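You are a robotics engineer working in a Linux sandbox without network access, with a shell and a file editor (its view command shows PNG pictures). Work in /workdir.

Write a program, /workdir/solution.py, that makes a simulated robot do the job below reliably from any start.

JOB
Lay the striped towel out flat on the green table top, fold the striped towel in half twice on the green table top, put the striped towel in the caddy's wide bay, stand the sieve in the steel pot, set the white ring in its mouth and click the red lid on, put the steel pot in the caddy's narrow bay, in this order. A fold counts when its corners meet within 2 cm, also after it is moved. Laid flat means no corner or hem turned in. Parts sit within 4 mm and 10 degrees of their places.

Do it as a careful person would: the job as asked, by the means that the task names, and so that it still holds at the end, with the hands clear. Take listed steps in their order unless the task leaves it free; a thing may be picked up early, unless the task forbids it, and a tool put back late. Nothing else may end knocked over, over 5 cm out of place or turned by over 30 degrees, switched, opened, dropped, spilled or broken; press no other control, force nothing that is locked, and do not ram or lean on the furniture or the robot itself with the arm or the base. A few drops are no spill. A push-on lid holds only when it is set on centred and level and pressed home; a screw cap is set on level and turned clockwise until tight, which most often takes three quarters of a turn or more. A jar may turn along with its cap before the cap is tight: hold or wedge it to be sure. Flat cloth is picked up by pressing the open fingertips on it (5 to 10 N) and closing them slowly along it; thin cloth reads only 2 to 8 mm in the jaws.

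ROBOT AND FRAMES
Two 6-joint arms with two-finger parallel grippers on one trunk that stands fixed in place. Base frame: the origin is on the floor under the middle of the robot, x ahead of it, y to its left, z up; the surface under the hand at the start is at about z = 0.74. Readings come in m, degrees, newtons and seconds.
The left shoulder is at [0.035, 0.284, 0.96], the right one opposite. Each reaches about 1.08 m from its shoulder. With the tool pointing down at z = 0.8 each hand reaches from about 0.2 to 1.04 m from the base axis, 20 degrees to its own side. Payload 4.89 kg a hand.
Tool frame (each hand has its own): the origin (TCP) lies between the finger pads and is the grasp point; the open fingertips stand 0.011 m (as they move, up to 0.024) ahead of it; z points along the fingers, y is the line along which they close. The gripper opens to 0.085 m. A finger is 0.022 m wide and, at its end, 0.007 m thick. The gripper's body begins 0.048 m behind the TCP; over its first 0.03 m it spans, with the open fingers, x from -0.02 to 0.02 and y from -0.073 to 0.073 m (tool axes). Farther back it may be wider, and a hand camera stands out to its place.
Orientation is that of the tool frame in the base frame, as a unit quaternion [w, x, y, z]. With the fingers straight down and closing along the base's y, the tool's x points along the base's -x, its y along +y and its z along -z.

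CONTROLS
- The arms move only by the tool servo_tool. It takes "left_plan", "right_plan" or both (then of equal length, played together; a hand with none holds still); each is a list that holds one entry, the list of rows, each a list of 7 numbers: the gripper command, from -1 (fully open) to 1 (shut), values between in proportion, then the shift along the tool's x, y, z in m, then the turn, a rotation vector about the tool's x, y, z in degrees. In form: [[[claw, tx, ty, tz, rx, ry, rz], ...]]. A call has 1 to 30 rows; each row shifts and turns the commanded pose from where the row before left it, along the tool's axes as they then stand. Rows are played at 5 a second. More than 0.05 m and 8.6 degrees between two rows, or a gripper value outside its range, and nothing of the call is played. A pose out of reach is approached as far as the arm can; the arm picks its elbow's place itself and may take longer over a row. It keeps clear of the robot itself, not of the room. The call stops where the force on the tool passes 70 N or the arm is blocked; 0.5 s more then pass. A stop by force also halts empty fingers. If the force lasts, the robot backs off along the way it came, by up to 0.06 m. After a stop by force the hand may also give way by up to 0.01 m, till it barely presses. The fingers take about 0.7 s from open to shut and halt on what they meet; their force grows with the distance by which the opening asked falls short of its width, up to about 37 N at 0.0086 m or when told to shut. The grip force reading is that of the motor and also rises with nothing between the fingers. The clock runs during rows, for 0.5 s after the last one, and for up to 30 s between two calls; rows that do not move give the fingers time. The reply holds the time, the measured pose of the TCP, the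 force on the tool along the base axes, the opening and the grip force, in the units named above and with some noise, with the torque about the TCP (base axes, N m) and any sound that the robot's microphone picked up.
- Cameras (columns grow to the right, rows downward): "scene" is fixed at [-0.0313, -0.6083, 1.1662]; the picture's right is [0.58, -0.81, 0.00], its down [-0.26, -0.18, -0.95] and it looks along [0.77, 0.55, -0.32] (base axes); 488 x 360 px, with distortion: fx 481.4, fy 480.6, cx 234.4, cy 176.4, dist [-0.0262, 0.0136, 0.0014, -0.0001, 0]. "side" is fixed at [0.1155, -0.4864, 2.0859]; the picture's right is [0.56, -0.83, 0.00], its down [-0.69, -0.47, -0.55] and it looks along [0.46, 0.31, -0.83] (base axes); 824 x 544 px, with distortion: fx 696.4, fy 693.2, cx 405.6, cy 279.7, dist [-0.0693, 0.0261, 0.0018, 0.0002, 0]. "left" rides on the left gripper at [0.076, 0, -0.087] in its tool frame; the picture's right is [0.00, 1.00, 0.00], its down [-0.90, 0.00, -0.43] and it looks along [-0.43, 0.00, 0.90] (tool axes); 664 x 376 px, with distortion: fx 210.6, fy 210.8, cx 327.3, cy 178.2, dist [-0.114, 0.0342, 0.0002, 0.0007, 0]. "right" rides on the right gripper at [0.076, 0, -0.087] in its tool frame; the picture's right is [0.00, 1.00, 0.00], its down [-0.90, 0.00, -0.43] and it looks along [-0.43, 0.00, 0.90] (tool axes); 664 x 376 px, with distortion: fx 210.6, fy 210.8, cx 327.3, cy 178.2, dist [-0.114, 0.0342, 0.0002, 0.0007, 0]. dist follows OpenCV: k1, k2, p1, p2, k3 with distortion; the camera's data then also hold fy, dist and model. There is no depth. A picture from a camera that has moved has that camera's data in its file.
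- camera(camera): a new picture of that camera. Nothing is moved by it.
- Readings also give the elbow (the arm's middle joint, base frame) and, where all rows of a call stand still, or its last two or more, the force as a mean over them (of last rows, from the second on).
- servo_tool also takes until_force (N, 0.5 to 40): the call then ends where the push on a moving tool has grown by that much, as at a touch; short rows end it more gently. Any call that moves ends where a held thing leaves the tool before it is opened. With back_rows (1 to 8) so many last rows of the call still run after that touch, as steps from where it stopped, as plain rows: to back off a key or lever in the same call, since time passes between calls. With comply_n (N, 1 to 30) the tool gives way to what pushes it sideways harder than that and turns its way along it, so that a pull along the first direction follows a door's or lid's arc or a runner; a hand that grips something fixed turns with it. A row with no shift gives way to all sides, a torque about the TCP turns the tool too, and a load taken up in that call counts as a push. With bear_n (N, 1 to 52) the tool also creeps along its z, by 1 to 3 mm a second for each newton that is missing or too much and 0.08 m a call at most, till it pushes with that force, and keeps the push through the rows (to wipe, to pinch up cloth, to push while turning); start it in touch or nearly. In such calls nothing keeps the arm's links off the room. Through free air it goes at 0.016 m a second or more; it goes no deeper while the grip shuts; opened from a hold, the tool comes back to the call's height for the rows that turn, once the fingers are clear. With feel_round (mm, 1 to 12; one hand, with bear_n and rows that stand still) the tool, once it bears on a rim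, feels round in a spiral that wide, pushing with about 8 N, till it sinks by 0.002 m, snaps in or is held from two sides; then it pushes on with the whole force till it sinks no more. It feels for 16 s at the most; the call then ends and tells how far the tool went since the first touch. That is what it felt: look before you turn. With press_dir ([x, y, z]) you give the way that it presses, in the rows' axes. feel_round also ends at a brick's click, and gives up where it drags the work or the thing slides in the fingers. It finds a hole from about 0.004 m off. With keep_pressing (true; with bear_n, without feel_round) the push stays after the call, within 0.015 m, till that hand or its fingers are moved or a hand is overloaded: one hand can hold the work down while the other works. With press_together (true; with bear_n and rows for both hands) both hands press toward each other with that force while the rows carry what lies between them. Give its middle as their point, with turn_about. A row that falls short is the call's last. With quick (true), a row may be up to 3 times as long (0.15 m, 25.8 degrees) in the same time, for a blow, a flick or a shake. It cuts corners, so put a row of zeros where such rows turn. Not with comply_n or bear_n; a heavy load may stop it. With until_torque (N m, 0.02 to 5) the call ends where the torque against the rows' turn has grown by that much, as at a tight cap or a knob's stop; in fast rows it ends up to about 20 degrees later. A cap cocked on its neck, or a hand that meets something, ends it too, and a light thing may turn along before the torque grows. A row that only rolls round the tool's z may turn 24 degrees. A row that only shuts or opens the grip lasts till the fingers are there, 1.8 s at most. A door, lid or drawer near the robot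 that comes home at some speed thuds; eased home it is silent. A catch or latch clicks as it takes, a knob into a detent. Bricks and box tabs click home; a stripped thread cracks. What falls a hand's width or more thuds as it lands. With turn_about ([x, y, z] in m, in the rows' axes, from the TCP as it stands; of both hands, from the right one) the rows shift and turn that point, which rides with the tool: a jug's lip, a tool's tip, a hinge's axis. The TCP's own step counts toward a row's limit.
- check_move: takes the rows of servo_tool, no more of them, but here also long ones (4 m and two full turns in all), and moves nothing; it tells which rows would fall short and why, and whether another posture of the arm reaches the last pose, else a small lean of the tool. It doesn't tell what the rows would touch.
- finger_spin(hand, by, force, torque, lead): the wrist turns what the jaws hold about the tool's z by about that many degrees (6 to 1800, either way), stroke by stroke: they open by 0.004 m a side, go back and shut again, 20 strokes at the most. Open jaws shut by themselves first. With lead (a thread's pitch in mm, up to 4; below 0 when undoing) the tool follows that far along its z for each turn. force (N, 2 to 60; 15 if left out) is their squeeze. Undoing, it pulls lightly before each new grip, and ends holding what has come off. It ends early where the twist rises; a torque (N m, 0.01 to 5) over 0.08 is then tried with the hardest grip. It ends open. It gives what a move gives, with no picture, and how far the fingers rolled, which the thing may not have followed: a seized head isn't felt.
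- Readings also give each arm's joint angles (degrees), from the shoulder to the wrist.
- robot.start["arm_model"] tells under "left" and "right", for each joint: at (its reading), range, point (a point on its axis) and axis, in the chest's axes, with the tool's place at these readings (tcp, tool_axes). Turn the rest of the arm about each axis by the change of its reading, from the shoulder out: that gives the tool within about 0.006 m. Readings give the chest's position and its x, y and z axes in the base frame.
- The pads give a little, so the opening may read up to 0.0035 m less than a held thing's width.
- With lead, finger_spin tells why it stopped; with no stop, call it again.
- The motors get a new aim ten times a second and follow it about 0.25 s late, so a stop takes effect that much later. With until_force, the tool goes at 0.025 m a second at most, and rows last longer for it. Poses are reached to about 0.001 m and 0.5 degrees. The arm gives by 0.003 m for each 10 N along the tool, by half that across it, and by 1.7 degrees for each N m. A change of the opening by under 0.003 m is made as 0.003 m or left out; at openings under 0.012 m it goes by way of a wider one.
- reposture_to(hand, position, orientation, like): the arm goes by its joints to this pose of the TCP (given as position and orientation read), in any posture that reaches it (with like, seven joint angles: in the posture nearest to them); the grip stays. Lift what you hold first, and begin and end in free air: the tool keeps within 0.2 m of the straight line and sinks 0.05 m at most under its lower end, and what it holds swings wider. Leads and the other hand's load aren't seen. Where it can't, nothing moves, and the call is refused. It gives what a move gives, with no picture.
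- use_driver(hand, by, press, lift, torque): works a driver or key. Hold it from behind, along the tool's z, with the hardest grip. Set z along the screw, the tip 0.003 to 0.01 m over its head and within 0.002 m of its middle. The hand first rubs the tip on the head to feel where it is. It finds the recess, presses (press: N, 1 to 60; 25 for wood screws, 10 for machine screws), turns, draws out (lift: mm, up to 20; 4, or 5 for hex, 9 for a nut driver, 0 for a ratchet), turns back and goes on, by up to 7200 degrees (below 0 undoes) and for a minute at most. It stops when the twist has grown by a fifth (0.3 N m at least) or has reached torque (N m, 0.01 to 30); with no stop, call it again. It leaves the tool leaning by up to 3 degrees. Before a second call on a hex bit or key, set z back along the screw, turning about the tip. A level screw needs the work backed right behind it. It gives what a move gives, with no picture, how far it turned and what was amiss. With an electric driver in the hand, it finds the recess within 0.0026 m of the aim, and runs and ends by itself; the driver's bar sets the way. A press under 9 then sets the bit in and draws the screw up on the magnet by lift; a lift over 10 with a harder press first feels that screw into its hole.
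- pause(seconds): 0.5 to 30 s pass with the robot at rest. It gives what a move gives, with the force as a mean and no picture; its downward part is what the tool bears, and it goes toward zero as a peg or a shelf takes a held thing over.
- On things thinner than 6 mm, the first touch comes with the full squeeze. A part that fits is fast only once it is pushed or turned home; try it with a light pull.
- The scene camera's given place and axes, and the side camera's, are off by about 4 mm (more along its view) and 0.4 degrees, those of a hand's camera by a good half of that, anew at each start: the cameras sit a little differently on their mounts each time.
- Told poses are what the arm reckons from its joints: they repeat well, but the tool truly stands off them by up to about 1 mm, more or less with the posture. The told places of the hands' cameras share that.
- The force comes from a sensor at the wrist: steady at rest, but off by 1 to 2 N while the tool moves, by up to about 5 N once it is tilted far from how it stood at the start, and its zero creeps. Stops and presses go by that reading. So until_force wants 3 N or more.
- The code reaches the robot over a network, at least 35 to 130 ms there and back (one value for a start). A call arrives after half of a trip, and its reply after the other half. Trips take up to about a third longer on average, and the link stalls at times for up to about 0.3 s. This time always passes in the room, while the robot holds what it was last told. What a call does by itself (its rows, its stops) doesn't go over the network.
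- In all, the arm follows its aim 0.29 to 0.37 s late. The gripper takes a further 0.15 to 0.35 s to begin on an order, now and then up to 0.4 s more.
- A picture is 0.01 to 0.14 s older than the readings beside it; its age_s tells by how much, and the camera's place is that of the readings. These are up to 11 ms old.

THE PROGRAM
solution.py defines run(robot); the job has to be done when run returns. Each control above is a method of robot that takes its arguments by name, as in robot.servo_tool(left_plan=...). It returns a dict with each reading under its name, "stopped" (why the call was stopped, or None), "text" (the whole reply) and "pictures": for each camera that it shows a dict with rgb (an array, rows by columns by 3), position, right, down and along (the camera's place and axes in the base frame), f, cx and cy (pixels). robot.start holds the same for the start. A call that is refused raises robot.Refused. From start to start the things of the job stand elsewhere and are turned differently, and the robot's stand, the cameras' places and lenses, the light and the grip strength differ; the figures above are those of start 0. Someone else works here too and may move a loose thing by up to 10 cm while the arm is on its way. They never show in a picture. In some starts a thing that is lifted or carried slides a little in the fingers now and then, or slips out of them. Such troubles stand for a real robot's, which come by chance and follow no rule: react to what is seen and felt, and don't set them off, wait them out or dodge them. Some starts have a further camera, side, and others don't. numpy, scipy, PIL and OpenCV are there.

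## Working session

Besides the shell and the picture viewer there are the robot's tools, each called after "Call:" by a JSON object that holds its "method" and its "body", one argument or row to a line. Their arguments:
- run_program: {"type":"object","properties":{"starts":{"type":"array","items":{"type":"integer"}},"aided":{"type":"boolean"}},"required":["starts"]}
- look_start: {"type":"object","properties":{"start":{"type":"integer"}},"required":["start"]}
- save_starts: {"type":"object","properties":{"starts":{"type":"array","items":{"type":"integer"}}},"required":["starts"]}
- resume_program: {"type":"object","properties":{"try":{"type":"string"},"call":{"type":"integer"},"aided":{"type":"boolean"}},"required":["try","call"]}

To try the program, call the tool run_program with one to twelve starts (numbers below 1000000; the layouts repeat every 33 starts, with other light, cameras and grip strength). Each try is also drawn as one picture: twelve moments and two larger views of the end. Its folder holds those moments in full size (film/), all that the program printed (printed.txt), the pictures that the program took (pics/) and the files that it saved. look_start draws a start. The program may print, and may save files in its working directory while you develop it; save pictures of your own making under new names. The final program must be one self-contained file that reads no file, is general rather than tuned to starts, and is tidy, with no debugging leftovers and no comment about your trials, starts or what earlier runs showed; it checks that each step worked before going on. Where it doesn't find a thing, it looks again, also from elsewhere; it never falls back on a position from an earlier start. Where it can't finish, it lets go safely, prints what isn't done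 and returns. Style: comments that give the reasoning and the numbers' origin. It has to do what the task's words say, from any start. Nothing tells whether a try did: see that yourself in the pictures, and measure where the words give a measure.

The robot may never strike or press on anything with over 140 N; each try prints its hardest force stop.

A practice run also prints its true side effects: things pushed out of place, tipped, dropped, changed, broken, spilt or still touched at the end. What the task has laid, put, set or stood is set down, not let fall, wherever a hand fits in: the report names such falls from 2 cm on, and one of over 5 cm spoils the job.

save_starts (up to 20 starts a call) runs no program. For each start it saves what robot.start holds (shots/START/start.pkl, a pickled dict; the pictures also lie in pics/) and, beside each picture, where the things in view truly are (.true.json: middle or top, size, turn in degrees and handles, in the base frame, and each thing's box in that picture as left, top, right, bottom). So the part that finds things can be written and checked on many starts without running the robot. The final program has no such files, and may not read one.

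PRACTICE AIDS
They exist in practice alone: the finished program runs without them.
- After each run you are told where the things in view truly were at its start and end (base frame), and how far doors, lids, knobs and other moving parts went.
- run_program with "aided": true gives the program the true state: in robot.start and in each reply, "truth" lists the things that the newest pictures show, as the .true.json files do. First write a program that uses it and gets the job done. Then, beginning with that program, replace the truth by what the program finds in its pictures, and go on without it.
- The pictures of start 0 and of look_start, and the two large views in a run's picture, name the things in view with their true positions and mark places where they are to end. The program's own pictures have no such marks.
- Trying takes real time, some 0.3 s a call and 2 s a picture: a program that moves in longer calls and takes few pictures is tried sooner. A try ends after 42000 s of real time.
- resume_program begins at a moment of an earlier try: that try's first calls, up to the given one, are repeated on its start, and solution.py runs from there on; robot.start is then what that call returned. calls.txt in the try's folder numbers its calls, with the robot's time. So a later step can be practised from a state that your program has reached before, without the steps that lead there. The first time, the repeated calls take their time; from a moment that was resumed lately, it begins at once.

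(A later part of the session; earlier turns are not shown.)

```bash
cd /workdir; cat src/c_see.py
```

```text
# ----------------------------------------------------------------------------------------------
# Seeing the table: a hand camera's picture is redrawn as a map of a level plane.
# ----------------------------------------------------------------------------------------------

# Where the open gripper stands in its own camera's picture (left half; the right is its mirror).
OWN_FINGER = np.array([(0, 376), (0, 362), (122, 262), (172, 246), (226, 198), (263, 198),
                       (263, 252), (246, 292), (262, 303), (332, 303), (332, 376)])


def disc(radius_px):
    size = 2 * int(round(radius_px)) + 1
    return cv2.getStructuringElement(cv2.MORPH_ELLIPSE, (size, size))


def grow(mask, radius_px):
    return cv2.dilate(mask.astype(np.uint8), disc(radius_px)) > 0


def shrink(mask, radius_px):
    return cv2.erode(mask.astype(np.uint8), disc(radius_px)) > 0


def blobs(mask, least_px):
    count, labels, stats, _ = cv2.connectedComponentsWithStats(mask.astype(np.uint8))
    return [labels == i for i in range(1, count) if stats[i, cv2.CC_STAT_AREA] >= least_px]


def outline(mask):
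    """The (row, column) pixels round the mask's largest blob."""
    contours, _ = cv2.findContours(mask.astype(np.uint8), cv2.RETR_EXTERNAL, cv2.CHAIN_APPROX_NONE)
    return max(contours, key=cv2.contourArea)[:, 0, ::-1]


def filled(mask):
    out = np.zeros(mask.shape, np.uint8)
    contours, _ = cv2.findContours(mask.astype(np.uint8), cv2.RETR_EXTERNAL, cv2.CHAIN_APPROX_NONE)
    cv2.drawContours(out, contours, -1, 1, -1)
    return out > 0


class Map:
    """A picture redrawn on the plane at height z; rows run along x, columns along y.

    Colours are judged by logarithms of channel ratios, taken relative to the table's own colour,
    which drops out brightness, shadows and the camera's colour cast.
    """

    def __init__(self, picture, z=TABLE_Z + 0.002, box=(0.5, 1.26, -0.56, 0.86), cell=0.002):
        self.origin, self.cell = np.array([box[0], box[2]]), cell
        self.eye = np.asarray(picture["position"], float)
        xs, ys = np.arange(box[0], box[1], cell), np.arange(box[2], box[3], cell)
        self.xy = np.stack(np.meshgrid(xs, ys, indexing="ij"), -1)
        points = np.dstack([self.xy, np.full(self.xy.shape[:2], z)])
        uv = np.nan_to_num(project(picture, points), nan=-9).astype(np.float32)
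        rgb = picture["rgb"]
        free = np.ones(rgb.shape[:2], np.uint8)
        mirror = np.array([rgb.shape[1] - 9, 0]) + OWN_FINGER * [-1, 1]
        for side in (OWN_FINGER, mirror):
            cv2.fillPoly(free, [side.astype(np.int32)], 0)
        self.seen = shrink(cv2.remap(free, uv, None, cv2.INTER_NEAREST), 1)
        self.rgb = cv2.remap(rgb, uv, None, cv2.INTER_LINEAR)
        green, warm, light = self.tones(self.rgb)
        g, w, li = self.tones(rgb)
        top = (g > 0.1) & (w < 0.25) & (li > np.log(50)) & (free > 0)
        if top.sum() < 500:
            top = free > 0
        self.green = green / max(np.median(g[top]), 0.1)    # 1 on the table, 0 on grey and blue
        self.warm = warm - np.median(w[top])                # red over blue
        self.light = light - np.median(li[top])
        self.table = self.seen & (self.green > 0.5) & (np.abs(self.warm) < 0.27)

    @staticmethod
    def tones(rgb):
        r, g, b = np.moveaxis(np.log(cv2.GaussianBlur(rgb.astype(np.float32), (0, 0), 0.6) + 4), -1, 0)
        return g - (r + b) / 2, r - b, (r + g + b) / 3

    def px(self, metres):
        return metres / self.cell

    def place(self, pixels):
        return self.origin + np.asarray(pixels) * self.cell

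    def sample(self, layer, xy):
        """The layer's values at places (any shape, last axis x and y)."""
        i = np.rint((np.asarray(xy) - self.origin) / self.cell).astype(int)
        return layer[np.clip(i[..., 0], 0, layer.shape[0] - 1), np.clip(i[..., 1], 0, layer.shape[1] - 1)]

    def top(self):
        """The table top with all that stands on it: the hull of the large green patches."""
        patches = blobs(shrink(self.table, self.px(0.006)), 0.01 / self.cell ** 2)
        out = np.zeros(self.table.shape, np.uint8)
        if patches:
            points = np.argwhere(grow(np.any(patches, 0), self.px(0.006)))[:, ::-1]
            cv2.fillConvexPoly(out, cv2.convexHull(points.astype(np.int32)), 1)
        return out > 0


# ----------------------------------------------------------------------------------------------
# Seeing the towel
# ----------------------------------------------------------------------------------------------

# Measured on the flat towel: its size, and the band that holds the two blue stripes, as distances
# from a short hem.
TOWEL_LONG, TOWEL_SHORT = 0.40, 0.27
STRIPES = (0.025, 0.053)


def patch(us, vs):
    return np.array([(u, v) for u in us for v in vs]) / 1000


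class Corner:
    """A corner of the towel, with the directions in which its short and its long hem leave it."""

    def __init__(self, xy, short, long, score):
        self.xy, self.short, self.long, self.score = xy, short, long, score
        self.inward = unit(short + long)


class Towel:
    """The towel's silhouette in a map: the blob that is neither green nor brown and has most blue."""

    def __init__(self, view):
        self.view = view
        top = view.top()
        warm = view.seen & (view.warm > 0.36)
        # Stains are as warm as wood or yellow cloth, but under 4 cm across.
        others = blobs(warm, 0.0015 / view.cell ** 2)
        others = grow(filled(np.any(others, 0)), view.px(0.002)) if others else np.zeros_like(warm)
        cloth = (view.green < 0.5) | (view.light > 0.4) | (view.warm < -0.33)
        cloth &= view.seen & top & ~others & (view.light > -0.75)
        cloth = grow(shrink(cloth, view.px(0.002)), view.px(0.002)) & cloth
        self.blue = cloth & (view.warm < -0.25) & (view.green < 0.6)
        found = blobs(cloth, 0.004 / view.cell ** 2)
        best = max(found, key=lambda b: (b & self.blue).sum(), default=None)
        self.found = best is not None and (best & self.blue).sum() * view.cell ** 2 > 1e-4
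        if not self.found:
            return
        self.mask = filled(best)
        self.blue &= self.mask
        self.white = self.mask & ~self.blue
        self.bare = view.seen & ~self.mask
        self.rim = view.place(outline(self.mask))
        self.area = self.mask.sum() * view.cell ** 2
        self.centre = view.xy[self.mask].mean(0)
        self.whole = not (grow(self.mask, 2) & ~view.seen).any()
        self.obstacles = shrink(top & view.seen & ~view.table & ~grow(self.mask, view.px(0.008)), 1)

    def share(self, layer, origin, u, v, points):
        """The share of a patch (in the axes u and v from origin) that lies on the layer."""
        return float(self.view.sample(layer, origin + points[:, :1] * u + points[:, 1:] * v).mean())

    def corners(self):
        """Corners on the silhouette, best first.

        A corner shows a white hem, then the stripes running out at the long hem, and table along
        both hems. That pattern is tried at every convex place of the rim, in every direction and
        mirrored; the product of the parts' shares is the score.
        """
        inner = np.arange(5, 30, 6)
        parts = [(self.white, patch(inner, (5, 10, 15, 20)), 1.0),
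                 (self.blue, patch(inner, (28, 31, 46, 49)), 0.85),
                 (self.white, patch(inner, (59, 65)), 1.0),
                 (self.bare, patch(np.arange(-2, 32, 6), (-5, -10)), 1.0),
                 (self.bare, patch((-5, -10), np.arange(0, 54, 7)), 1.0)]
        ring = np.array([heading(a) for a in range(0, 360, 20)]) * 0.012
        convex = self.view.sample(self.mask, self.rim[:, None] + ring).mean(1) < 0.42
        spots = self.rim[convex]
        angles = np.arange(0, 360, 6)
        u = np.array([heading(a) for a in angles] * 2)
        v = np.array([heading(a + side) for side in (90, -90) for a in angles])
        score = np.ones((len(spots), len(u)))
        for layer, points, full in parts:
            offsets = points[None, :, :1] * u[:, None] + points[None, :, 1:] * v[:, None]
            score *= np.minimum(1, self.view.sample(layer, spots[:, None, None] + offsets).mean(-1) / full)
        out = []
        while score.size and score.max() > 0.3:
            i = score.max(1).argmax()
            near = np.linalg.norm(spots - spots[i], axis=1) < 0.03
            best = score[i].max()
            # Neighbouring places and directions that fit about as well are averaged.
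            same = (u @ u[score[i].argmax()] > 0.9) & (v @ v[score[i].argmax()] > 0.9)
            weight = np.maximum(score - 0.85 * best, 0) * near[:, None] * same
            short = unit(weight.sum(0) @ u)
            out.append(Corner(weight.sum(1) @ spots / weight.sum(), short, unit(weight.sum(0) @ v), best))
            score[near] = 0
        return out

    def tip(self, xy):
        """A place on the rim as a makeshift corner that points away from the cloth round it."""
        near = self.view.xy[self.mask & (np.linalg.norm(self.view.xy - xy, axis=-1) < 0.04)]
        inward = bearing(near.mean(0) - xy)
        return Corner(np.asarray(xy, float), heading(inward - 45), heading(inward + 45), 0.0)

    def tips(self):
        """The silhouette's outermost places, farthest from its middle first."""
        places = [self.rim[(self.rim @ heading(a)).argmax()] for a in range(0, 360, 45)]
        return [self.tip(p) for p in sorted(places, key=lambda p: -dist(p, self.centre))]

    def long_hems(self, corners):
        """Pairs (left, right) of corners with a straight long hem between them, best first.

        The far end need not look like a corner: it is enough that the silhouette comes to a point
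        there. Of two flaps, the one whose stripes are whole lies on top and lifts off freely.
        """
        out = []
        for c in corners:
            if c.score < 0.45:
                continue
            reach = (self.rim - c.xy) @ c.long
            reach[np.abs((self.rim - c.xy) @ c.short) > 0.045] = 0
            ends = [e for e in corners if abs(dist(e.xy, c.xy) - TOWEL_LONG) < 0.025
                    and unit(e.xy - c.xy) @ c.long > 0.98 and e.long @ c.long < -0.9]
            end = ends[0] if ends else self.tip(self.rim[reach.argmax()])
            along = unit(end.xy - c.xy)
            inward = across(along) * np.sign(across(along) @ c.short)
            covered = self.share(self.mask, c.xy, along, inward, patch(np.arange(30, 370, 10), (15,)))
            striped = self.share(self.blue, end.xy, -along, inward, patch(np.arange(15, 70, 3), (6, 12, 18)))
            if not -0.06 < dist(end.xy, c.xy) - TOWEL_LONG < 0.025 or covered < 0.95 or striped < 0.1:
                continue
            end = Corner(end.xy, inward, -along, end.score)
            stripes = np.array([self.share(self.blue, c.xy, c.short, c.long, patch((u,), np.arange(0, 90, 2)))
                                for u in np.arange(10, 225, 5)])
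            merit = 0.3 * c.score + end.score + 3 * (stripes > 0.8 * np.median(stripes)).mean() * (np.median(stripes) > 0.15)
            if abs(along[1]) > 0.3:
                out.append((merit, sorted((c, end), key=lambda k: -k.xy[1])))
        return [pair for _, pair in sorted(out, key=lambda o: -o[0])]

    def frame(self):
        """The corners of the four-sided figure fitted to the rim: near right, near left, far left,
        far right. Lines are fitted to the middle of each side, as the corners are blurred."""
        box = cv2.boxPoints(cv2.minAreaRect((self.rim * 1000).astype(np.float32))).astype(float) / 1000
        box = box[np.argsort([bearing(p - box.mean(0)) % 360 for p in box])][[2, 1, 0, 3]]
        lines = []
        for a, b in zip(box, np.roll(box, -1, 0)):
            u = unit(b - a)
            along, off = (self.rim - a) @ u / dist(a, b), np.abs((self.rim - a) @ across(u))
            side = self.rim[(along > 0.05) & (along < 0.95) & (off < 0.025)]
            if len(side) < 5:
                return box
            ux, uy, x, y = cv2.fitLine((side * 1000).astype(np.float32), cv2.DIST_L1, 0, 0.01, 0.01).ravel()
            lines.append((across([ux, uy]), across([ux, uy]) @ [x, y] / 1000))
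        return np.array([np.linalg.solve([m[0], n[0]], [m[1], n[1]]) for m, n in zip(lines[-1:] + lines, lines)])

    def misfit(self):
        """How far the rim falls short of the fitted figure: at its corners, and anywhere along it."""
        frame = self.frame()
        sides = np.concatenate([np.linspace(a, b, 30) for a, b in zip(frame, np.roll(frame, -1, 0))])
        gaps = np.linalg.norm(sides[:, None] - self.rim, axis=-1).min(1)
        return gaps[::30], gaps.max()

    def flat(self):
        frame = self.frame()
        sides = np.sort(np.linalg.norm(frame - np.roll(frame, -1, 0), axis=1))
        wanted = np.array([TOWEL_SHORT, TOWEL_SHORT, TOWEL_LONG, TOWEL_LONG])
        log('flat?', sides, *self.misfit(), np.array([c.score for c in self.corners()]))  #DBG
        return np.abs(sides - wanted).max() < 0.012 and self.misfit()[1] < 0.009
```

```bash
cd /workdir; cat src/d_towel.py src/z_debug.py dev/e3.py dev/build.py
```

```text
# ----------------------------------------------------------------------------------------------
# Handling the towel
# ----------------------------------------------------------------------------------------------

PINCH = 0.03        # opening with which flat cloth is pinched up
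MOST_LEAN = 40      # at the table; more, and the hand's camera would come within 3 cm of it
PARKED = {"left": To((0.6, 0.42, 1.02), DOWN, OPEN), "right": To((0.62, -0.25, 1.02), DOWN, OPEN)}


def tip_pose(xy, height, yaw, lean, opening=0.0):
    """The pose at which the fingertips' lowest edge is `height` over the table at xy."""
    axes = hand_axes(yaw, lean)
    ends = at(xy, TABLE_Z + height) + 0.011 * np.sign(lean) * -axes[:, 0] * min(1, abs(lean) / 15)
    return ends - tip_length(opening) * axes[:, 2], axes


def table_lean(hand, xy, yaw, height=0.02):
    """The least lean about the closing line that brings the fingertips to xy, or None."""
    for lean in range(0, MOST_LEAN + 1, 2):
        if reaches(hand, *tip_pose(xy, height, yaw, lean)):
            return lean
    return None


class Pinch:
    """A place to pinch cloth. The inner finger comes down at `anchor` and stays there, so that the
    rest of the towel isn't pulled; the other comes down further along `outward` and sweeps in."""

    def __init__(self, hand, anchor, outward, opening=PINCH, slack=45):
        self.hand, self.anchor, self.opening = hand, np.asarray(anchor, float), opening
        best = radial(hand, anchor) + wrap(bearing(outward) - 90 - radial(hand, anchor), 180)
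        self.lean = None
        # Where reach is short, the closing line is turned so that the lean is away from the shoulder.
        for given in range(0, slack + 1, 5):
            self.yaw = best + np.sign(radial(hand, anchor) - best) * given
            self.lean = table_lean(hand, anchor, self.yaw)
            if self.lean is not None:
                break
        side = heading(self.yaw + 90)
        self.outward = side if side @ outward > 0 else -side

    def possible(self):
        return self.lean is not None


class TowelJob:
    def __init__(self, arms):
        self.arms = arms
        self.front = self.right = self.left = None      # the free part of the table

    # ---- looking

    def look(self, near, hand="left", height=1.05, park=True):
        """The towel as seen from above. `near` is about where its middle is."""
        arms = self.arms
        for attempt in range(4):
            # The picture is clear of the fingers from 0.19 behind the TCP to 0.18 ahead of it.
            ways = {hand: [To(*carry_pose(hand, at(near, height)), OPEN)]}
            if park:
                ways.update({h: [PARKED[h]] for h in HANDS if h != hand})
            arms.move(ways, quick=True)
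            towel = Towel(Map(arms.picture(hand)))
            dbg_towel(towel)  #DBG
            if towel.found and (towel.whole or attempt == 3 or not park):
                return towel
            if towel.found:
                near = (towel.rim.min(0) + towel.rim.max(0)) / 2
                near[0] = min(near[0] - 0.02 * attempt, 0.92)
            height += 0.04
        raise Trouble("the towel wasn't found on the table")

    def survey(self):
        """Finds the towel, the table's front edge and the free stretch between the other things."""
        views = [Map(self.arms.robot.start["pictures"][h]) for h in HANDS]
        seen = [t for t in map(Towel, views) if t.found]
        near = max(seen, key=lambda t: t.area).centre if seen else np.array([0.85, 0.2])
        near = np.array([0.8, 0.2]) if RESUME else near  #DBG
        towel = self.look(np.array([min(near[0] - 0.06, 0.86), near[1]]))
        fronts = []
        for view in views + [towel.view]:
            strip = view.table & (np.abs(view.xy[..., 1] - towel.centre[1]) < 0.2)
            rows = np.flatnonzero(strip.sum(1) > view.px(0.15))
            if len(rows) and view.seen[max(rows[0] - 4, 0)].any():
                # From in front of the table, its 3 cm edge face is seen too, and drawn too near.
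                edge = view.place([rows[0], 0])[0]
                fronts.append(edge + max(0, edge - view.eye[0]) * 0.03 / (view.eye[2] - TABLE_Z))
        self.front = max(fronts)
        things = towel.view.xy[np.any(blobs(towel.obstacles, 0.0004 / towel.view.cell ** 2), 0)]
        things = things[(things[:, 0] > self.front + 0.02) & (things[:, 0] < self.front + 0.4)]
        ys = things[:, 1]
        self.right = max(ys[ys < towel.centre[1]], default=towel.centre[1] - 0.3)
        self.left = min(ys[ys > towel.centre[1]], default=towel.centre[1] + 0.3)
        self.middle = np.array([self.front + 0.035 + TOWEL_SHORT / 2, (self.left + self.right) / 2 - 0.005])
        log('survey', fronts, self.right, self.left, self.middle)  #DBG
        return towel

    # ---- taking hold and letting go

    def pinch(self, *pinches):
        """Presses the open fingertips on the cloth and closes them along it; True if all hold cloth."""
        arms = self.arms
        over, down, shut = {}, {}, {}
        for p in pinches:
            centre = p.anchor + p.outward * p.opening / 2
            ready, axes = tip_pose(centre, 0.005, p.yaw, p.lean, p.opening)
            hover = ready - 0.05 * axes[:, 2] + 0.02 * UP
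            over[p.hand] = [To(hover, axes, p.opening)]
            down[p.hand] = [To(ready + 0.012 * UP, rows=2), To(ready)]
            shut[p.hand] = [To(ready - 0.004 * UP), To(rows=2),
                            To(ready - 0.004 * UP - at(p.outward, 0) * p.opening / 2, opening=0, rows=VAR['close']), To(rows=2)]
        arms.move(over, quick=True)
        if not arms.move(down):
            return False
        arms.move(shut, bear_n=7)
        if any(arms.width(p.hand) > 0.012 for p in pinches):
            arms.pause()
        return self.holding(*[p.hand for p in pinches])

    def holding(self, *hands):
        """Cloth reads 2 to 8 mm in the jaws, empty jaws 0."""
        return all(self.arms.width(h) > 0.0008 for h in hands)

    def let_go(self, outward, opening=0.04):
        """Opens so that the inner finger stays and the outer one sweeps the pinched cloth out again."""
        arms, ways = self.arms, {}
        for hand, direction in outward.items():
            p, axes = arms.aim[hand]
            side = axes[:, 1] * np.sign(axes[:2, 1] @ direction)
            p = p + side * opening / 2 * abs(unit(side[:2]) @ direction)
            ways[hand] = [To(p, opening=opening, rows=3), To(p + 0.003 * UP, rows=3),
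                          To(p - 0.03 * axes[:, 2] + 0.01 * UP, rows=2), To(p - 0.05 * axes[:, 2] + 0.08 * UP)]
        arms.move(ways)

    # ---- spreading

    def hang_and_trail(self, towel, corner):
        """Lifts the towel by one corner. The opposite corner then hangs lowest, and trails behind as
        the towel is lowered sideways; the right hand takes it there."""
        arms = self.arms
        first = corner_pinch("left", corner)
        if not self.pinch(first):
            return self.let_go({"left": first.outward})
        x, y = self.front + 0.15, self.right + 0.1
        yaw = facing("left", first.yaw, corner.inward, (0, -1))
        top = TABLE_Z + np.hypot(TOWEL_LONG, TOWEL_SHORT) + 0.04
        path = [at(first.anchor, TABLE_Z + 0.2), (x, y, top), (x, y + 0.1, top - 0.07),
                (x, y + 0.24, top - 0.16), (x, y + 0.48, top - 0.28)]
        way = [To(*carry_pose("left", p, yaw if i else first.yaw)) for i, p in enumerate(path)]
        way[2].rows = 4
        arms.move({"left": way})
        if not self.holding("left"):
            return None
        end = self.look(np.array([x + 0.03, y + 0.08]), "right", 1.0, park=False)
        held = arms.aim["left"][0][:2]
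        corners = [c for c in end.corners() if dist(c.xy, held) > 0.3]
        corners.sort(key=lambda c: -(c.score + 5 * dist(c.xy, held)))
        tip = end.tip(end.rim[np.linalg.norm(end.rim - held, axis=1).argmax()])
        corner = corners[0] if corners and dist(corners[0].xy, held) > dist(tip.xy, held) - 0.05 else tip
        second = corner_pinch("right", corner)
        log('trail', corner.xy, corner.score, second.yaw, second.lean)  #DBG
        if not (second.possible() and self.pinch(second)):
            arms.move({"right": [To(arms.aim["right"][0] + 0.08 * UP, opening=PINCH)]})
            arms.move({"left": [To(*carry_pose("left", (x, self.left - 0.1, TABLE_Z + 0.04), yaw))]})
            return self.let_go({"left": np.array([0, 1.0])})
        span = dist(arms.aim["left"][0], arms.aim["right"][0])
        yaws = {"left": yaw, "right": facing("right", second.yaw, corner.inward, (0, 1))}
        return self.lay(yaws, min(span, 0.45) - 0.03, 1, taut=0.47)

    def lay(self, yaws, span, direction, taut=None):
        """Lifts the towel clear with both hands, and lays it down trailing behind them as they move
        along x (direction +1: away from the robot). It is dragged some 4 cm, which pulls it flat."""
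        arms = self.arms
        hang = TOWEL_SHORT - 0.015
        end = self.middle[0] + direction * (TOWEL_SHORT / 2 - 0.015)

        def both(back, height, rows=1):
            return {h: To(*carry_pose(h, (end - direction * back, self.middle[1] + s * span / 2, TABLE_Z + height),
                                      yaws[h]), rows=rows) for h, s in zip(HANDS, (1, -1))}

        def play(*stations, **options):
            return arms.move({h: [s[h] for s in stations] for h in HANDS}, **options)

        rise = {h: To(*carry_pose(h, at(arms.aim[h][0], max(arms.aim[h][0][2], TABLE_Z + 0.14)),
                                  bearing(arms.aim[h][1][:, 1]) - 90)) for h in HANDS}
        start = (hang + 0.07, hang + 0.06)
        play(rise, both(*start))
        if taut and self.holding(*HANDS):
            span = taut
            if not play(both(*start), until_force=3.5):
                # The towel gives about 1 cm for each newton; most of that is handed back.
                span = dist(arms.aim["left"][0], arms.aim["right"][0]) - 0.015
            log('span', span)  #DBG
        last = both(0, 0.03, 2)
        for to in last.values():
            # Low enough to just clear the table once the fingers are open.
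            to.p[2] = TABLE_Z + 0.004 + np.abs(to.axes[2]) @ (0.011, 0.02, 0.024)
        play(both(*start, rows=2), both(hang - 0.02, hang - 0.03, 4), both(0.06, 0.07), last)
        self.let_go({"left": np.array([0, 1.0]), "right": np.array([0, -1.0])})

    def lay_by_hem(self, ends):
        """Takes the two ends of a long hem and lays the towel out from it."""
        left, right = ends
        along = unit(left.xy - right.xy)
        inward = across(along) * np.sign(across(along) @ (left.short + right.short))
        pinches = [Pinch(h, c.xy - s * along * (PINCH + 0.008) + 0.013 * inward, s * along)
                   for h, c, s in zip(HANDS, ends, (1, -1))]
        log('hem', left.xy, right.xy, [(p.yaw, p.lean) for p in pinches])  #DBG
        if not self.pinch(*pinches):
            return self.let_go({p.hand: p.outward for p in pinches})
        swing = 90 - bearing(along)
        yaws = {p.hand: wrap(p.yaw + swing, 180) for p in pinches}
        # The face that was up stays up, so that the corners aren't twisted in the fingers.
        direction = -1 if inward @ heading(-swing) > 0 else 1
        return self.lay(yaws, dist(pinches[0].anchor, pinches[1].anchor), direction)

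    def spread(self, towel):
        for _ in range(VAR['rounds']):
            if towel.flat():
                return towel
            corners = towel.corners()
            hems = [e for e in towel.long_hems(corners)
                    if all(Pinch(h, c.xy, e[0].xy - e[1].xy).possible() for h, c in zip(HANDS, e))]
            if hems:
                self.lay_by_hem(hems[0])
            else:
                corners = [c for c in corners + towel.tips() if corner_pinch("left", c).possible()]
                log('hang', corners[0].xy, corners[0].score)  #DBG
                self.hang_and_trail(towel, corners[0])
            towel = self.look(self.middle + [0.01, 0])
        if not towel.flat():
            raise Trouble("the towel doesn't lie flat")
        return towel

    # ---- folding

    def fold_over(self, pinches, targets, roll):
        """Carries pinched cloth to the targets, low enough that the lower half isn't dragged."""
        arms, ways = self.arms, {}
        if not self.pinch(*pinches):
            self.let_go({p.hand: p.outward for p in pinches})
            return False
        for p, target in zip(pinches, targets):
            reach = dist(p.anchor, target)
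            ways[p.hand] = []
            for part, height, rows in ((0.08, 0.13, 2), (0.3, 0.33, 2), (0.5, 0.4, 2), (0.7, 0.3, 2), (0.9, 0.13, 2), (1, 0, 2)):
                xy = p.anchor + part * (target - p.anchor)
                lean = p.lean + (roll - p.lean) * min(1, part / 0.9)
                lean = max(lean, table_lean(p.hand, xy, p.yaw, height * reach) or lean)
                ways[p.hand].append(To(*tip_pose(xy, VAR['drop'] + height * reach, p.yaw, lean), rows=rows))
        arms.move(ways)
        dbg_truth(arms)  #DBG
        self.let_go({p.hand: p.outward for p in pinches}, pinches[0].opening + 0.01)
        return True

    def fold_lengthwise(self, towel):
        near_right, near_left, far_left, far_right = towel.frame()
        along = unit(near_left + far_left - near_right - far_right)
        away = -across(along)
        inset, margin = PINCH + 0.008, 0.013
        pinches = [Pinch(h, c - s * along * inset - margin * away, s * along, slack=0)
                   for h, c, s in zip(HANDS, (far_left, far_right), (1, -1))]
        targets = [c - s * along * inset + margin * away for c, s in zip((near_left, near_right), (1, -1))]
        log('fold1', towel.frame(), [(p.yaw, p.lean) for p in pinches])  #DBG
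        self.fold_over(pinches, targets, VAR['roll1'])

    def fold_across(self, towel):
        near_right, near_left, far_left, far_right = towel.frame()
        along = unit(near_left + far_left - near_right - far_right)
        away = -across(along)
        w, margin = VAR['w2'], 0.014
        pinch = Pinch("left", (near_left + far_left) / 2 - margin * along - w / 2 * away, away, w, slack=0)
        pinch.lean = -VAR['lean2'] * np.sign(heading(pinch.yaw) @ along)
        target = (near_right + far_right) / 2 + margin * along - w / 2 * away
        log('fold2', towel.frame(), pinch.yaw, pinch.lean)  #DBG
        self.fold_over([pinch], [target], -VAR['roll2'] * np.sign(heading(pinch.yaw) @ -along))


def facing(hand, yaw, direction, wanted):
    """The yaw that turns a direction in the held cloth as wanted, as far as the wrist comfortably goes."""
    ahead = 20 if hand == "right" else -20
    return ahead + np.clip(wrap(yaw + bearing(wanted) - bearing(direction) - ahead), -115, 115)


def corner_pinch(hand, corner):
    """A pinch that straddles a corner 2.2 cm in from its tip, where it is as wide as the jaws."""
    side = across(corner.inward)
    centre = corner.xy + 0.022 * corner.inward
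    pinch = Pinch(hand, centre, side, 0.036, slack=90)
    pinch.anchor = centre - pinch.outward * pinch.opening / 2
    return pinch


def draw_towel(t, corners=(), label='', marks=(), box=(0.58,1.14,-0.14,0.58), k=1.0):
    v=t.view; im=v.rgb[:,:,::-1].copy(); im[~v.seen]//=3
    im=cv2.resize(im,None,fx=k,fy=k,interpolation=cv2.INTER_CUBIC)
    P=lambda xy:(int(round(((xy[1]-v.origin[1])/v.cell+.5)*k-.5)),int(round(((xy[0]-v.origin[0])/v.cell+.5)*k-.5)))
    if t.found:
        cv2.polylines(im,[np.array([P(p) for p in t.rim])],True,(255,0,255),1)
        for c in corners:
            cv2.line(im,P(c.xy),P(c.xy+0.03*c.short),(0,0,255),1); cv2.line(im,P(c.xy),P(c.xy+0.05*c.long),(0,255,255),1)
            cv2.putText(im,f'{c.score:.2f}',P(c.xy-0.02*c.inward-[0,0.02]),0,0.35,(0,0,0),1)
    for m in marks: cv2.circle(im,P(m),3,(0,0,255),1)
    a=P((box[0],box[2])); b=P((box[1],box[3])); im=im[max(a[1],0):b[1],max(a[0],0):b[0]].copy()
    cv2.putText(im,label,(3,12),0,0.4,(0,0,0),3); cv2.putText(im,label,(3,12),0,0.4,(0,255,255),1)
    return im


import time as _time, os as _os, json as _json
np.set_printoptions(precision=4, suppress=True, linewidth=200)
_DBG = {'n': 0, 't': 0.0, 'k': 0, 'quiet': False}
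RESUME = False
VAR = {}
def log(*a):
    if _DBG['quiet']: return
    with open('log.txt', 'a') as f:
        print(*[np.round(x, 4).tolist() if isinstance(x, (np.ndarray, np.floating, float)) else x for x in a], file=f)
def dbg_call(arms, what, hands):
    r = arms.reply; _DBG['n'] += 1
    extra = [l for l in r['text'].split('\n') if not l.startswith(('left_', 'right_', 'chest', 'time_s')) and 'joints allow' not in l]
    log(f"[{_DBG['n']}] t={r['time_s']} +{r['time_s']-_DBG['t']:.1f} {what}", *[f"| {h[0]} {r[h+'_position']} e={np.round(1000*(arms.pose(h)[0]-arms.aim[h][0]),1).tolist()} F={np.round(arms.force(h),1).tolist()} w={r[h+'_gripper_width']}" for h in hands], *(['!!', r['stopped']] if r['stopped'] else []), *extra)
    _DBG['t'] = r['time_s']
def dbg_picture(camera, r):
    _DBG['n'] += 1; log(f"[{_DBG['n']}] cam {camera}")
    _DBG['truth'] = {x['name']: x for x in r.get('truth', [])}
    for x in r.get('truth', []):
        if 'towel' in x['name'] and not _DBG.get('notowel'):
            c = np.array(x['own_corners']); d = lambda i, j: round(1000*dist(c[i], c[j]))
            log('   TRUE', c, 'open', x['lies_open'], 'top', x['top_z'], 'd01,23,03,12,02,13', [d(0,1), d(2,3), d(0,3), d(1,2), d(0,2), d(1,3)])
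def dbg_truth(arms):
    if 'truth' in arms.robot.start: arms.picture('scene')
def dbg_towel(t, name=''):
    _DBG['k'] += 1
    tr = _DBG.get('truth', {}).get('striped towel')
    cv2.imwrite(f"v{_DBG['n']:03d}.png", draw_towel(t, t.corners() if t.found else (), f"{_DBG['n']} {t.area/0.108:.2f}" if t.found else '', marks=tr['own_corners'] if tr else (), k=1.5))
def run(robot):
    rng=np.random.default_rng(int(abs(robot.start['left_position'][0])*1e4)+1)
    VAR.update(close=int(rng.choice([3,6])),rounds=4,drop=0.008,letgo=0.04,roll1=int(rng.choice([0,35,65])),w2=float(rng.choice([0.03,0.06])))
    k=int(rng.integers(2)); VAR.update(lean2=[0,20][k],roll2=[0,35][k])
    log(VAR)
    arms=Arms(robot); job=TowelJob(arms)
    try:
        t=job.spread(job.survey()); log('FLAT')
        job.fold_lengthwise(t); t=job.look(job.middle-[0.04,0],height=1.0); log('FOLD1')
        job.fold_across(t); t=job.look(job.middle-[0.04,0.08],height=0.98); log('FOLD2')
    except Trouble as e: log('TROUBLE',e)
import sys,re
final='final' in sys.argv
main=[a for a in sys.argv[1:] if a.endswith('.py')] or ['src/y_main.py']
import glob
parts=sorted(f for f in glob.glob('/workdir/src/[0a-x]_*.py'))+main+([] if final else ['/workdir/src/z_debug.py'])
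s=''
for f in parts:
    t=open(f).read()
    if final: t=''.join(l for l in t.splitlines(True) if not l.rstrip().endswith('#DBG'))
    s+=t.rstrip('\n')+'\n\n\n'
s=s.rstrip('\n')+'\n'
compile(s,'solution.py','exec'); open('/workdir/solution.py','w').write(s); print(len(s.splitlines()),'lines')
```

View /workdir/start0/pics/000_side.png

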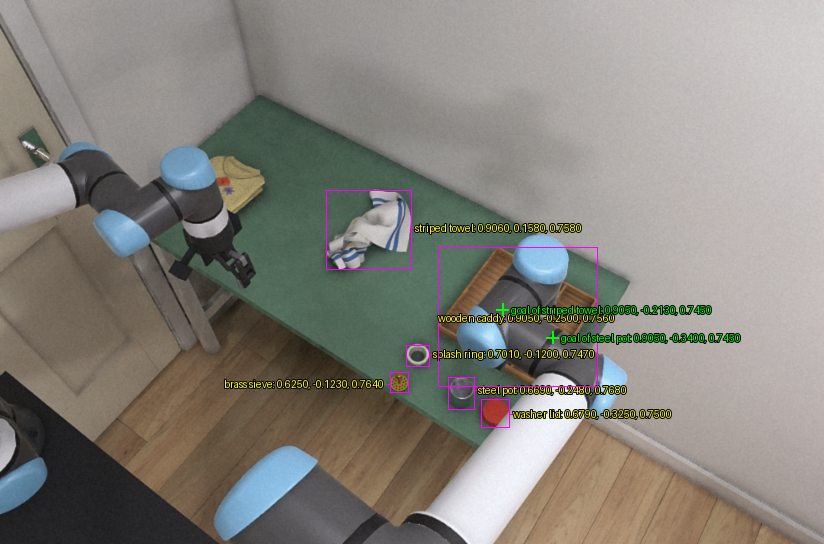

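```bash
cd /workdir; cat dev/seq.py dev/mont.py dev/util.py dev/fake.py; cut -c1-260 runs/005_start16/log.txt | head -70
```

```text
import sys,glob,cv2,numpy as np
sys.path.insert(0,'dev'); from util import tile
sc=float(sys.argv[1]); cols=int(sys.argv[2]); rows=[]
for d in sys.argv[3:]:
    ims=[]
    for f in sorted(glob.glob(f'runs/{d}/v*.png')):
        im=cv2.resize(cv2.imread(f),None,fx=sc,fy=sc,interpolation=cv2.INTER_AREA)
        cv2.putText(im,d.split('start')[-1],(im.shape[1]-45,14),0,0.45,(255,255,255),1); ims.append(im)
    if ims: rows.append(tile(ims,cols))
cv2.imwrite('dev/m.png',np.vstack(rows))
import sys,cv2,numpy as np,glob,os
# usage: mont.py out cols scale files...
out,cols,sc=sys.argv[1],int(sys.argv[2]),float(sys.argv[3]); fs=sys.argv[4:]
ims=[cv2.imread(f) for f in fs]
W=int(max(i.shape[1] for i in ims[:1])*sc); H=int(max(i.shape[0] for i in ims[:1])*sc)
t=[]
for f,i in zip(fs,ims):
    k=min(W/i.shape[1],H/i.shape[0]); j=cv2.resize(i,None,fx=k,fy=k,interpolation=cv2.INTER_CUBIC if k>1 else cv2.INTER_AREA)[:H,:W]
    c=np.zeros((H,W,3),np.uint8); c[:j.shape[0],:j.shape[1]]=j
    lab=(f.split('/')[1] if f.startswith('runs') and len(set(x.split('/')[1] for x in fs))>1 else '')+' '+os.path.basename(f)[:-4]
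    cv2.putText(c,lab,(3,14),0,0.45,(0,0,0),3); cv2.putText(c,lab,(3,14),0,0.45,(0,255,255),1); t.append(c)
while len(t)%cols: t.append(np.zeros((H,W,3),np.uint8))
cv2.imwrite(out,np.vstack([np.hstack(t[i:i+cols]) for i in range(0,len(t),cols)]))
import json,glob,pickle,cv2,numpy as np,os
def load_src(*names):
    g={}
    for n in names: exec(compile(open('/workdir/src/'+n).read(),n,'exec'),g)
    return g
def loadpic(f):
    c=json.load(open(f[:-4]+'.json')); c={k:(np.array(v) if isinstance(v,list) else v) for k,v in c.items()}
    c['rgb']=cv2.imread(f)[:,:,::-1].copy(); return c
def tile(ims,cols):
    H=max(i.shape[0] for i in ims);W=max(i.shape[1] for i in ims); t=[]
    for i in ims: c=np.zeros((H,W,3),np.uint8); c[:i.shape[0],:i.shape[1]]=i; t.append(c)
    while len(t)%cols: t.append(np.zeros((H,W,3),np.uint8))
    return np.vstack([np.hstack(t[i:i+cols]) for i in range(0,len(t),cols)])
# dry run: a stub robot that plays rows kinematically and returns canned pictures (catches crashes only)
import sys; sys.path.insert(0,'dev')
from util import *
from scipy.spatial.transform import Rotation
class Fake:
    class Refused(Exception): pass
    def __init__(s,start,pics):
        s.start=pickle.load(open(f'/workdir/shots/{start}/start.pkl','rb')); s.r=dict(s.start); s.pics=list(pics)
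    def servo_tool(s,**k):
        r=dict(s.r); 
        for h in('left','right'):
            if h+'_plan' in k:
                p=np.array(r[h+'_position']); q=r[h+'_orientation']; R=Rotation.from_quat([*q[1:],q[0]]); m=3 if k.get('quick') else 1
                assert 1<=len(k[h+'_plan'][0])<=30
                for row in k[h+'_plan'][0]:
                    assert np.linalg.norm(row[1:4])<=0.05*m and np.linalg.norm(row[4:])<=8.6*m and abs(row[0])<=1
                    p=p+R.apply(row[1:4]); R=R*Rotation.from_rotvec(row[4:],degrees=True)
                q=R.as_quat(); r[h+'_position']=p.round(4).tolist(); r[h+'_orientation']=[q[3],*q[:3]]; r[h+'_gripper_width']=max(0.003,round((1-row[0])*0.0425,4)); n=len(k[h+'_plan'][0])
        r['time_s']=round(r['time_s']+0.2*n+0.5,1); s.r=r; return r
    def pause(s,seconds): return s.r
    def camera(s,camera):
        f=s.pics.pop(0) if len(s.pics)>1 else s.pics[0]
        return dict(s.r,pictures={camera:loadpic(f)})
if __name__=='__main__':
    g={}; exec(compile(open('/workdir/solution.py').read(),'/workdir/solution.py','exec'),g)
    pics=[os.path.abspath(f) for f in sys.argv[2:]]
    os.makedirs('/tmp/fake',exist_ok=True); os.chdir('/tmp/fake'); open('log.txt','w')
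    g['run'](Fake(int(sys.argv[1]),pics))
{'close': 3, 'rounds': 4, 'drop': 0.008, 'letgo': 0.04, 'roll1': 0, 'w2': 0.03, 'lean2': 0, 'roll2': 0}
[1] t=1.5 +1.5 2 rows {'quick': True} | l [0.8116, 0.1962, 1.0496] e=[-0.3, -0.0, -0.4] F=[0.0, -0.2, 0.7] w=0.085 | r [0.6195, -0.2497, 1.02] e=[-0.5, 0.3, 0.0] F=[-0.5, -0.4, -0.1] w=0.085
[2] cam left
   TRUE [[0.741, 0.129, 0.749], [0.813, 0.181, 0.741], [0.977, 0.252, 0.741], [0.858, 0.241, 0.741]] open 0.2 top 0.809 d01,23,03,12,02,13 [89, 120, 162, 179, 266, 75]
survey [np.float64(0.6051656441717791), np.float64(0.609229990800368)] -0.12 0.47 [0.7792, 0.17]
flat? [0.09319999814033508, 0.12890000641345978, 0.2502000033855438, 0.29600000381469727] [0.0519, 0.0088, 0.0018, 0.0403] 0.0519 [0.3529]
hang [1.004, 0.2136] 0.3529
[3] t=3.5 +2.0 3 rows {'quick': True} | l [0.9752, 0.2079, 0.8375] e=[-0.8, -0.2, -0.5] F=[0.3, 0.9, -0.1] w=0.0359
[4] t=4.8 +1.3 3 rows  | l [0.9855, 0.2103, 0.7687] e=[-0.7, 0.2, -0.4] F=[-0.2, 0.6, 0.8] w=0.0359
[5] t=7.8 +3.0 8 rows {'bear_n': 7} | l [0.9836, 0.2289, 0.7667] e=[0.9, 1.1, 1.6] F=[-0.2, 0.1, 8.2] w=0.009
[6] t=14.3 +6.5 29 rows  | l [0.7587, 0.4595, 0.9798] e=[-0.5, -0.5, -2.8] F=[0.1, -0.1, 0.3] w=0.0016
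[7] t=16.1 +1.8 4 rows {'quick': True} | r [0.7891, 0.0613, 0.9999] e=[-0.1, 1.3, -0.1] F=[0.4, 0.2, 0.2] w=0.085
[8] cam right
   TRUE [[0.696, 0.112, 0.741], [0.812, 0.218, 0.741], [0.731, 0.498, 0.93], [0.771, 0.387, 0.772]] open 0.28 top 0.963 d01,23,03,12,02,13 [157, 197, 287, 347, 431, 177]
trail [0.6965, 0.1127] 1.0 89.0717 0
[9] t=18.1 +2.0 5 rows {'quick': True} | r [0.6965, 0.1349, 0.8386] e=[-0.4, 0.2, 0.8] F=[-0.1, -0.3, 0.6] w=0.0359
[10] t=19.4 +1.3 3 rows  | r [0.6968, 0.135, 0.7682] e=[-0.1, 0.3, 0.4] F=[0.3, 0.5, 0.3] w=0.0359
[11] t=21.8 +2.4 8 rows {'bear_n': 7} | r [0.7154, 0.1349, 0.7659] e=[0.5, 0.4, 2.1] F=[-0.0, 0.2, 7.0] w=0.0031
[12] t=25.1 +3.3 9 rows  | l [0.574, 0.3519, 1.0521] e=[-0.2, -0.3, -2.9] F=[-0.3, 0.0, -0.2] w=0.0016 | r [0.5743, -0.0122, 1.0525] e=[0.1, -0.0, -2.5] F=[-0.5, 0.1, -0.3] w=0.0023
[13] t=28.9 +3.8 2 rows {'until_force': 3.5} | l [0.5738, 0.4041, 1.052] e=[-0.4, -0.9, -3.0] F=[-0.1, -1.3, -0.5] w=0.0016 | r [0.574, -0.0655, 1.0523] e=[-0.2, -0.5, -2.7] F=[-0.4, 1.0, -0.6] w=0.0023
span 0.47
[14] t=32.4 +3.5 14 rows  | l [0.899, 0.4037, 0.766] e=[-0.2, -1.3, -2.0] F=[-0.9, -0.6, 5.0] w=0.0016 | r [0.8996, -0.0653, 0.7675] e=[0.4, -0.3, -1.3] F=[-1.0, 0.6, 5.8] w=0.0023
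[15] t=36.5 +4.1 10 rows  | l [0.8982, 0.4039, 0.8957] e=[-1.0, -1.1, -2.3] F=[-0.2, 0.0, 0.3] w=0.041 | r [0.8966, -0.066, 0.8969] e=[-1.0, -0.3, -1.8] F=[0.2, 0.2, 0.8] w=0.0406
[16] t=39.2 +2.7 5 rows {'quick': True} | l [0.7898, 0.1702, 1.0469] e=[0.6, 0.2, -3.1] F=[0.1, -0.3, 0.0] w=0.085 | r [0.6198, -0.2498, 1.0169] e=[-0.2, 0.2, -3.1] F=[-0.4, -0.3, -0.1] w=0.085
[17] cam left
   TRUE [[0.914, -0.08, 0.741], [0.72, 0.078, 0.741], [0.842, 0.412, 0.741], [0.831, 0.211, 0.743]] open 0.54 top 0.76 d01,23,03,12,02,13 [250, 201, 303, 356, 497, 173]
flat? [0.20090000331401825, 0.2623000144958496, 0.3628000020980835, 0.4821000099182129] [0.0113, 0.1261, 0.0112, 0.0081] 0.1261 [0.6434]
hem [0.8403, 0.414] [0.772, 0.006] [(np.float64(-9.50720139951016), 0), (np.float64(-9.507201399510166), 0)]
[18] t=42.2 +3.0 5 rows {'quick': True} | l [0.8489, 0.3878, 0.8357] e=[-0.5, -1.4, -2.6] F=[-0.4, 0.5, -0.7] w=0.0304 | r [0.7888, 0.0257, 0.837] e=[0.2, -0.8, -1.3] F=[0.0, 0.0, -0.4] w=0.03
[19] t=43.7 +1.5 3 rows  | l [0.8485, 0.3879, 0.7658] e=[-0.9, -1.3, -2.5] F=[-0.1, -0.7, 0.2] w=0.0304 | r [0.7883, 0.0254, 0.7669] e=[-0.3, -1.1, -1.4] F=[0.2, 0.0, 0.4] w=0.03
[20] t=46.6 +2.9 8 rows {'bear_n': 7} | l [0.8467, 0.3729, 0.7656] e=[-0.2, -1.5, 1.3] F=[-0.4, 0.4, 7.3] w=0.0039 | r [0.7915, 0.0412, 0.7657] e=[0.4, -0.1, 1.4] F=[-0.6, -0.9, 7.0] w=0.0
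[21] t=49.3 +2.7 10 rows  | l [0.8494, 0.3931, 0.8919] e=[-0.6, 0.5, -1.6] F=[-0.5, 0.1, -0.5] w=0.0402 | r [0.7877, 0.0209, 0.8914] e=[-0.5, -0.6, -2.2] F=[0.1, 0.1, -0.4] w=0.0402
[22] t=51.8 +2.5 4 rows {'quick': True} | l [0.7906, 0.1729, 1.0475] e=[1.4, 2.9, -2.5] F=[0.0, -0.4, 0.1] w=0.085 | r [0.6198, -0.2497, 1.017] e=[-0.2, 0.3, -3.0] F=[0.4, -0.2, 0.5] w=0.085
[23] cam left
   TRUE [[0.916, -0.079, 0.741], [0.719, 0.062, 0.741], [0.841, 0.415, 0.741], [0.826, 0.209, 0.742]] open 0.56 top 0.759 d01,23,03,12,02,13 [242, 207, 302, 373, 500, 182]
flat? [0.1808999925851822, 0.2563999891281128, 0.3788999915122986, 0.46790000796318054] [0.008, 0.1067, 0.0043, 0.0007] 0.1067 [1.0]
hem [0.8387, 0.414] [0.752, 0.006] [(np.float64(-12.00184945054651), 0), (np.float64(-12.001849450546537), 0)]
[24] t=54.8 +3.0 5 rows {'quick': True} | l [0.8459, 0.388, 0.8376] e=[-0.8, -0.8, -0.7] F=[0.2, 0.0, 0.2] w=0.0304 | r [0.7689, 0.0266, 0.8358] e=[-0.6, 0.8, -2.5] F=[-0.2, -0.1, 0.2] w=0.0304
[25] t=56.9 +2.1 3 rows  | l [0.8461, 0.3897, 0.7665] e=[-0.6, 0.9, -1.8] F=[0.1, -0.2, 0.2] w=0.0304 | r [0.7683, 0.026, 0.766] e=[-1.2, 0.2, -2.3] F=[-0.3, -0.1, 0.1] w=0.0304
[26] t=59.3 +2.4 8 rows {'bear_n': 7} | l [0.8436, 0.3745, 0.7654] e=[0.0, 0.4, 1.1] F=[0.1, 0.5, 7.0] w=0.0031 | r [0.7718, 0.0406, 0.7655] e=[-0.8, 0.1, 1.2] F=[0.6, -0.7, 6.6] w=0.0016
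[27] t=62.3 +3.0 10 rows  | l [0.9838, 0.3412, 1.0526] e=[-0.4, 0.6, -2.4] F=[0.4, -0.4, -0.4] w=0.0023 | r [0.9843, -0.0012, 1.0526] e=[0.1, -0.6, -2.4] F=[-0.5, 1.7, 0.3] w=0.0012
[28] t=65.8 +3.5 14 rows  | l [0.6583, 0.3406, 0.7674] e=[-0.9, 0.0, -0.6] F=[1.0, -0.1, 0.3] w=0.0023 | r [0.6592, -0.0015, 0.7662] e=[-0.0, -0.9, -1.8] F=[0.7, 0.3, 0.5] w=0.0 !! stopped in row 14 (right hand): the held thing left the tool; the commanded pos
[29] t=68.5 +2.7 10 rows  | l [0.6578, 0.361, 0.8973] e=[-0.2, 0.3, -0.1] F=[-0.1, 0.0, -0.2] w=0.0402 | r [0.6591, -0.0216, 0.896] e=[0.2, -0.1, -0.2] F=[0.4, 0.5, -0.1] w=0.0398
[30] t=70.9 +2.4 4 rows {'quick': True} | l [0.7898, 0.171, 1.0498] e=[0.6, 1.0, -0.2] F=[0.2, -0.4, 0.2] w=0.085 | r [0.6194, -0.2497, 1.0192] e=[-0.6, 0.3, -0.8] F=[-0.4, 0.7, -0.3] w=0.085
[31] cam left
   TRUE [[0.88, -0.049, 0.744], [0.76, 0.017, 0.75], [0.639, 0.36, 0.741], [0.908, 0.364, 0.741]] open 0.75 top 0.764 d01,23,03,12,02,13 [137, 269, 414, 364, 475, 377]
flat? [0.0020000000949949026, 0.2906999886035919, 0.41449999809265137, 0.49470001459121704] [0.0082, 0.0159, 0.0103, 0.0102] 0.0925 [1.0, 0.8594, 0.6417]
hem [0.902, 0.366] [0.8788, -0.0491] [(np.float64(-3.2015965707177214), 0), (np.float64(-3.201596570717733), 0)]
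[32] t=74.1 +3.2 5 rows {'quick': True} | l [0.8873, 0.344, 0.8381] e=[-0.4, 0.2, -0.2] F=[0.1, -0.3, -0.2] w=0.03 | r [0.8671, -0.0261, 0.8386] e=[0.0, -0.7, 0.3] F=[0.0, 0.6, 0.3] w=0.0304
[33] t=75.4 +1.3 3 rows  | l [0.8869, 0.344, 0.7681] e=[-0.8, 0.2, -0.2] F=[0.1, 0.3, 0.4] w=0.03 | r [0.8669, -0.0259, 0.7681] e=[-0.2, -0.5, -0.2] F=[0.0, -0.2, 0.7] w=0.0304
[34] t=78.0 +2.6 8 rows {'bear_n': 7} | l [0.8871, 0.3296, 0.7663] e=[0.2, 0.8, 2.0] F=[0.4, 1.2, 7.9] w=0.0035 | r [0.8678, -0.0099, 0.7659] e=[-0.1, 0.6, 1.6] F=[0.0, -0.5, 7.1] w=0.0035
[35] t=81.1 +3.1 11 rows  | l [0.5736, 0.3391, 1.0525] e=[-0.6, -0.8, -2.5] F=[0.3, 0.1, 0.3] w=0.002 | r [0.5743, -0.0003, 1.053] e=[0.1, -0.4, -2.0] F=[0.0, 0.1, 0.1] w=0.002
[36] t=84.6 +3.5 14 rows  | l [0.8992, 0.3393, 0.7657] e=[-0.0, -0.6, -2.3] F=[-0.7, 0.2, 3.7] w=0.002 | r [0.8996, -0.0009, 0.7692] e=[0.4, -1.0, -1.2] F=[-0.9, 0.9, 3.5] w=0.002
[37] t=88.2 +3.6 10 rows  | l [0.8988, 0.3591, 0.8953] e=[-0.4, -0.8, -2.7] F=[0.0, -0.2, 0.5] w=0.0406 | r [0.8934, -0.0236, 0.8958] e=[0.3, -0.6, -2.8] F=[-0.1, 0.3, -0.1] w=0.0402
[38] t=90.8 +2.6 5 rows {'quick': True} | l [0.7908, 0.1713, 1.0462] e=[1.6, 1.3, -3.8] F=[-0.5, -0.1, -0.1] w=0.085 | r [0.621, -0.2496, 1.0187] e=[1.0, 0.4, -1.3] F=[-0.2, 0.5, 0.2] w=0.085
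[39] cam left
   TRUE [[0.922, -0.032, 0.741], [0.648, -0.019, 0.741], [0.66, 0.385, 0.741], [0.921, 0.372, 0.741]] open 0.98 top 0.752 d01,23,03,12,02,13 [274, 261, 404, 404, 492, 477]
flat? [0.27730000019073486, 0.27900001406669617, 0.414000004529953, 0.4156999886035919] [0.0074, 0.0081, 0.0101, 0.0042] 0.0101 [0.8824, 0.8125, 0.7721, 0.5392]
TROUBLE the towel doesn't lie flat
```

```bash
cd /workdir; python3 - <<'E'
import json,glob
for f in sorted(glob.glob('shots/0/pics/*.true.json'))[:4]:
    d=json.load(open(f))
    if 'side' in f:
        for x in (d if isinstance(d,list) else d.get('things',d)): print(x)
E
ls runs/003_start0/pics | grep png; cat dev/e1.py
```

```text
{'name': 'striped towel', 'centre': [0.906, 0.158, 0.758], 'corners': [[0.919, 0.059, 0.741], [1.054, 0.181, 0.747], [0.811, 0.218, 0.741], [0.771, 0.143, 0.773]], 'top_z': 0.797, 'own_corners': [[0.771, 0.143, 0.773], [0.868, 0.166, 0.741], [1.013, 0.236, 0.741], [0.919, 0.059, 0.741]], 'lies_open': 0.25, 'box': [326, 190, 411, 269]}
{'name': 'green table top', 'top': [0.875, 0.15, 0.74], 'size': [1.12, 0.52], 'yaw': -90.0}
{'name': "caddy's wide bay", 'top': [0.905, -0.213, 0.745], 'size': [0.174, 0.248], 'yaw': -90.0}
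{'name': 'steel pot', 'centre': [0.669, -0.248, 0.768], 'size': [0.048, 0.048, 0.056], 'yaw': -95.0, 'tilt': 0, 'foot_top_z': [0.74, 0.796], 'box': [448, 377, 474, 409]}
{'name': 'brass sieve', 'centre': [0.625, -0.123, 0.764], 'size': [0.038, 0.038, 0.049], 'yaw': 88.0, 'tilt': 0, 'foot_top_z': [0.74, 0.789], 'box': [390, 372, 408, 392]}
{'name': 'splash ring', 'centre': [0.701, -0.12, 0.747], 'size': [0.048, 0.048, 0.014], 'yaw': -79.0, 'tilt': 0, 'foot_top_z': [0.74, 0.754], 'box': [406, 345, 429, 366]}
{'name': 'washer lid', 'centre': [0.679, -0.325, 0.75], 'size': [0.054, 0.054, 0.021], 'yaw': 166.0, 'tilt': 0, 'foot_top_z': [0.74, 0.761], 'box': [481, 399, 509, 427]}
{'name': "caddy's narrow bay", 'top': [0.905, -0.34, 0.745], 'size': [0.069, 0.248], 'yaw': -90.0}
{'name': 'wooden caddy', 'centre': [0.905, -0.25, 0.756], 'size': [0.26, 0.26, 0.032], 'yaw': -90.0, 'tilt': 0, 'foot_top_z': [0.74, 0.772], 'box': [438, 247, 597, 386]}
000_left.png
000_right.png
000_scene.png
000_side.png
002_left.png
005_left.png
009_scene.png
010_side.png
011_left.png
013_right.png
016_right.png
def run(robot):
    b=Bot(robot)
    print(robot.start.keys()); print(robot.start.get('truth'))
    T={t['name']:t for t in robot.start['truth']}
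    c=np.array(T['striped towel']['own_corners'])
    r=b.go('left',([0.86,0.16,0.95],DOWN))
    print(r['text'])
    b.cam('left')
    b.go('left',([0.79,0.145,0.85],DOWN),([0.79,0.145,0.765],DOWN))
    b.cam('left')
    r=b.go('left',(None,None,1,5))
    print(r['text'])
    b.go('left',([0.79,0.145,1.1],DOWN),([0.7,0.15,1.3],DOWN))
    b.cam('scene'); b.cam('side'); b.cam('left')
    r=b.go('right',([0.6,-0.2,1.0],frame([0,1,0],[0,0,1])))
    print(r['text'])
    b.cam('right')
    print(robot.pause(seconds=2)['text'])
    b.cam('right')
```

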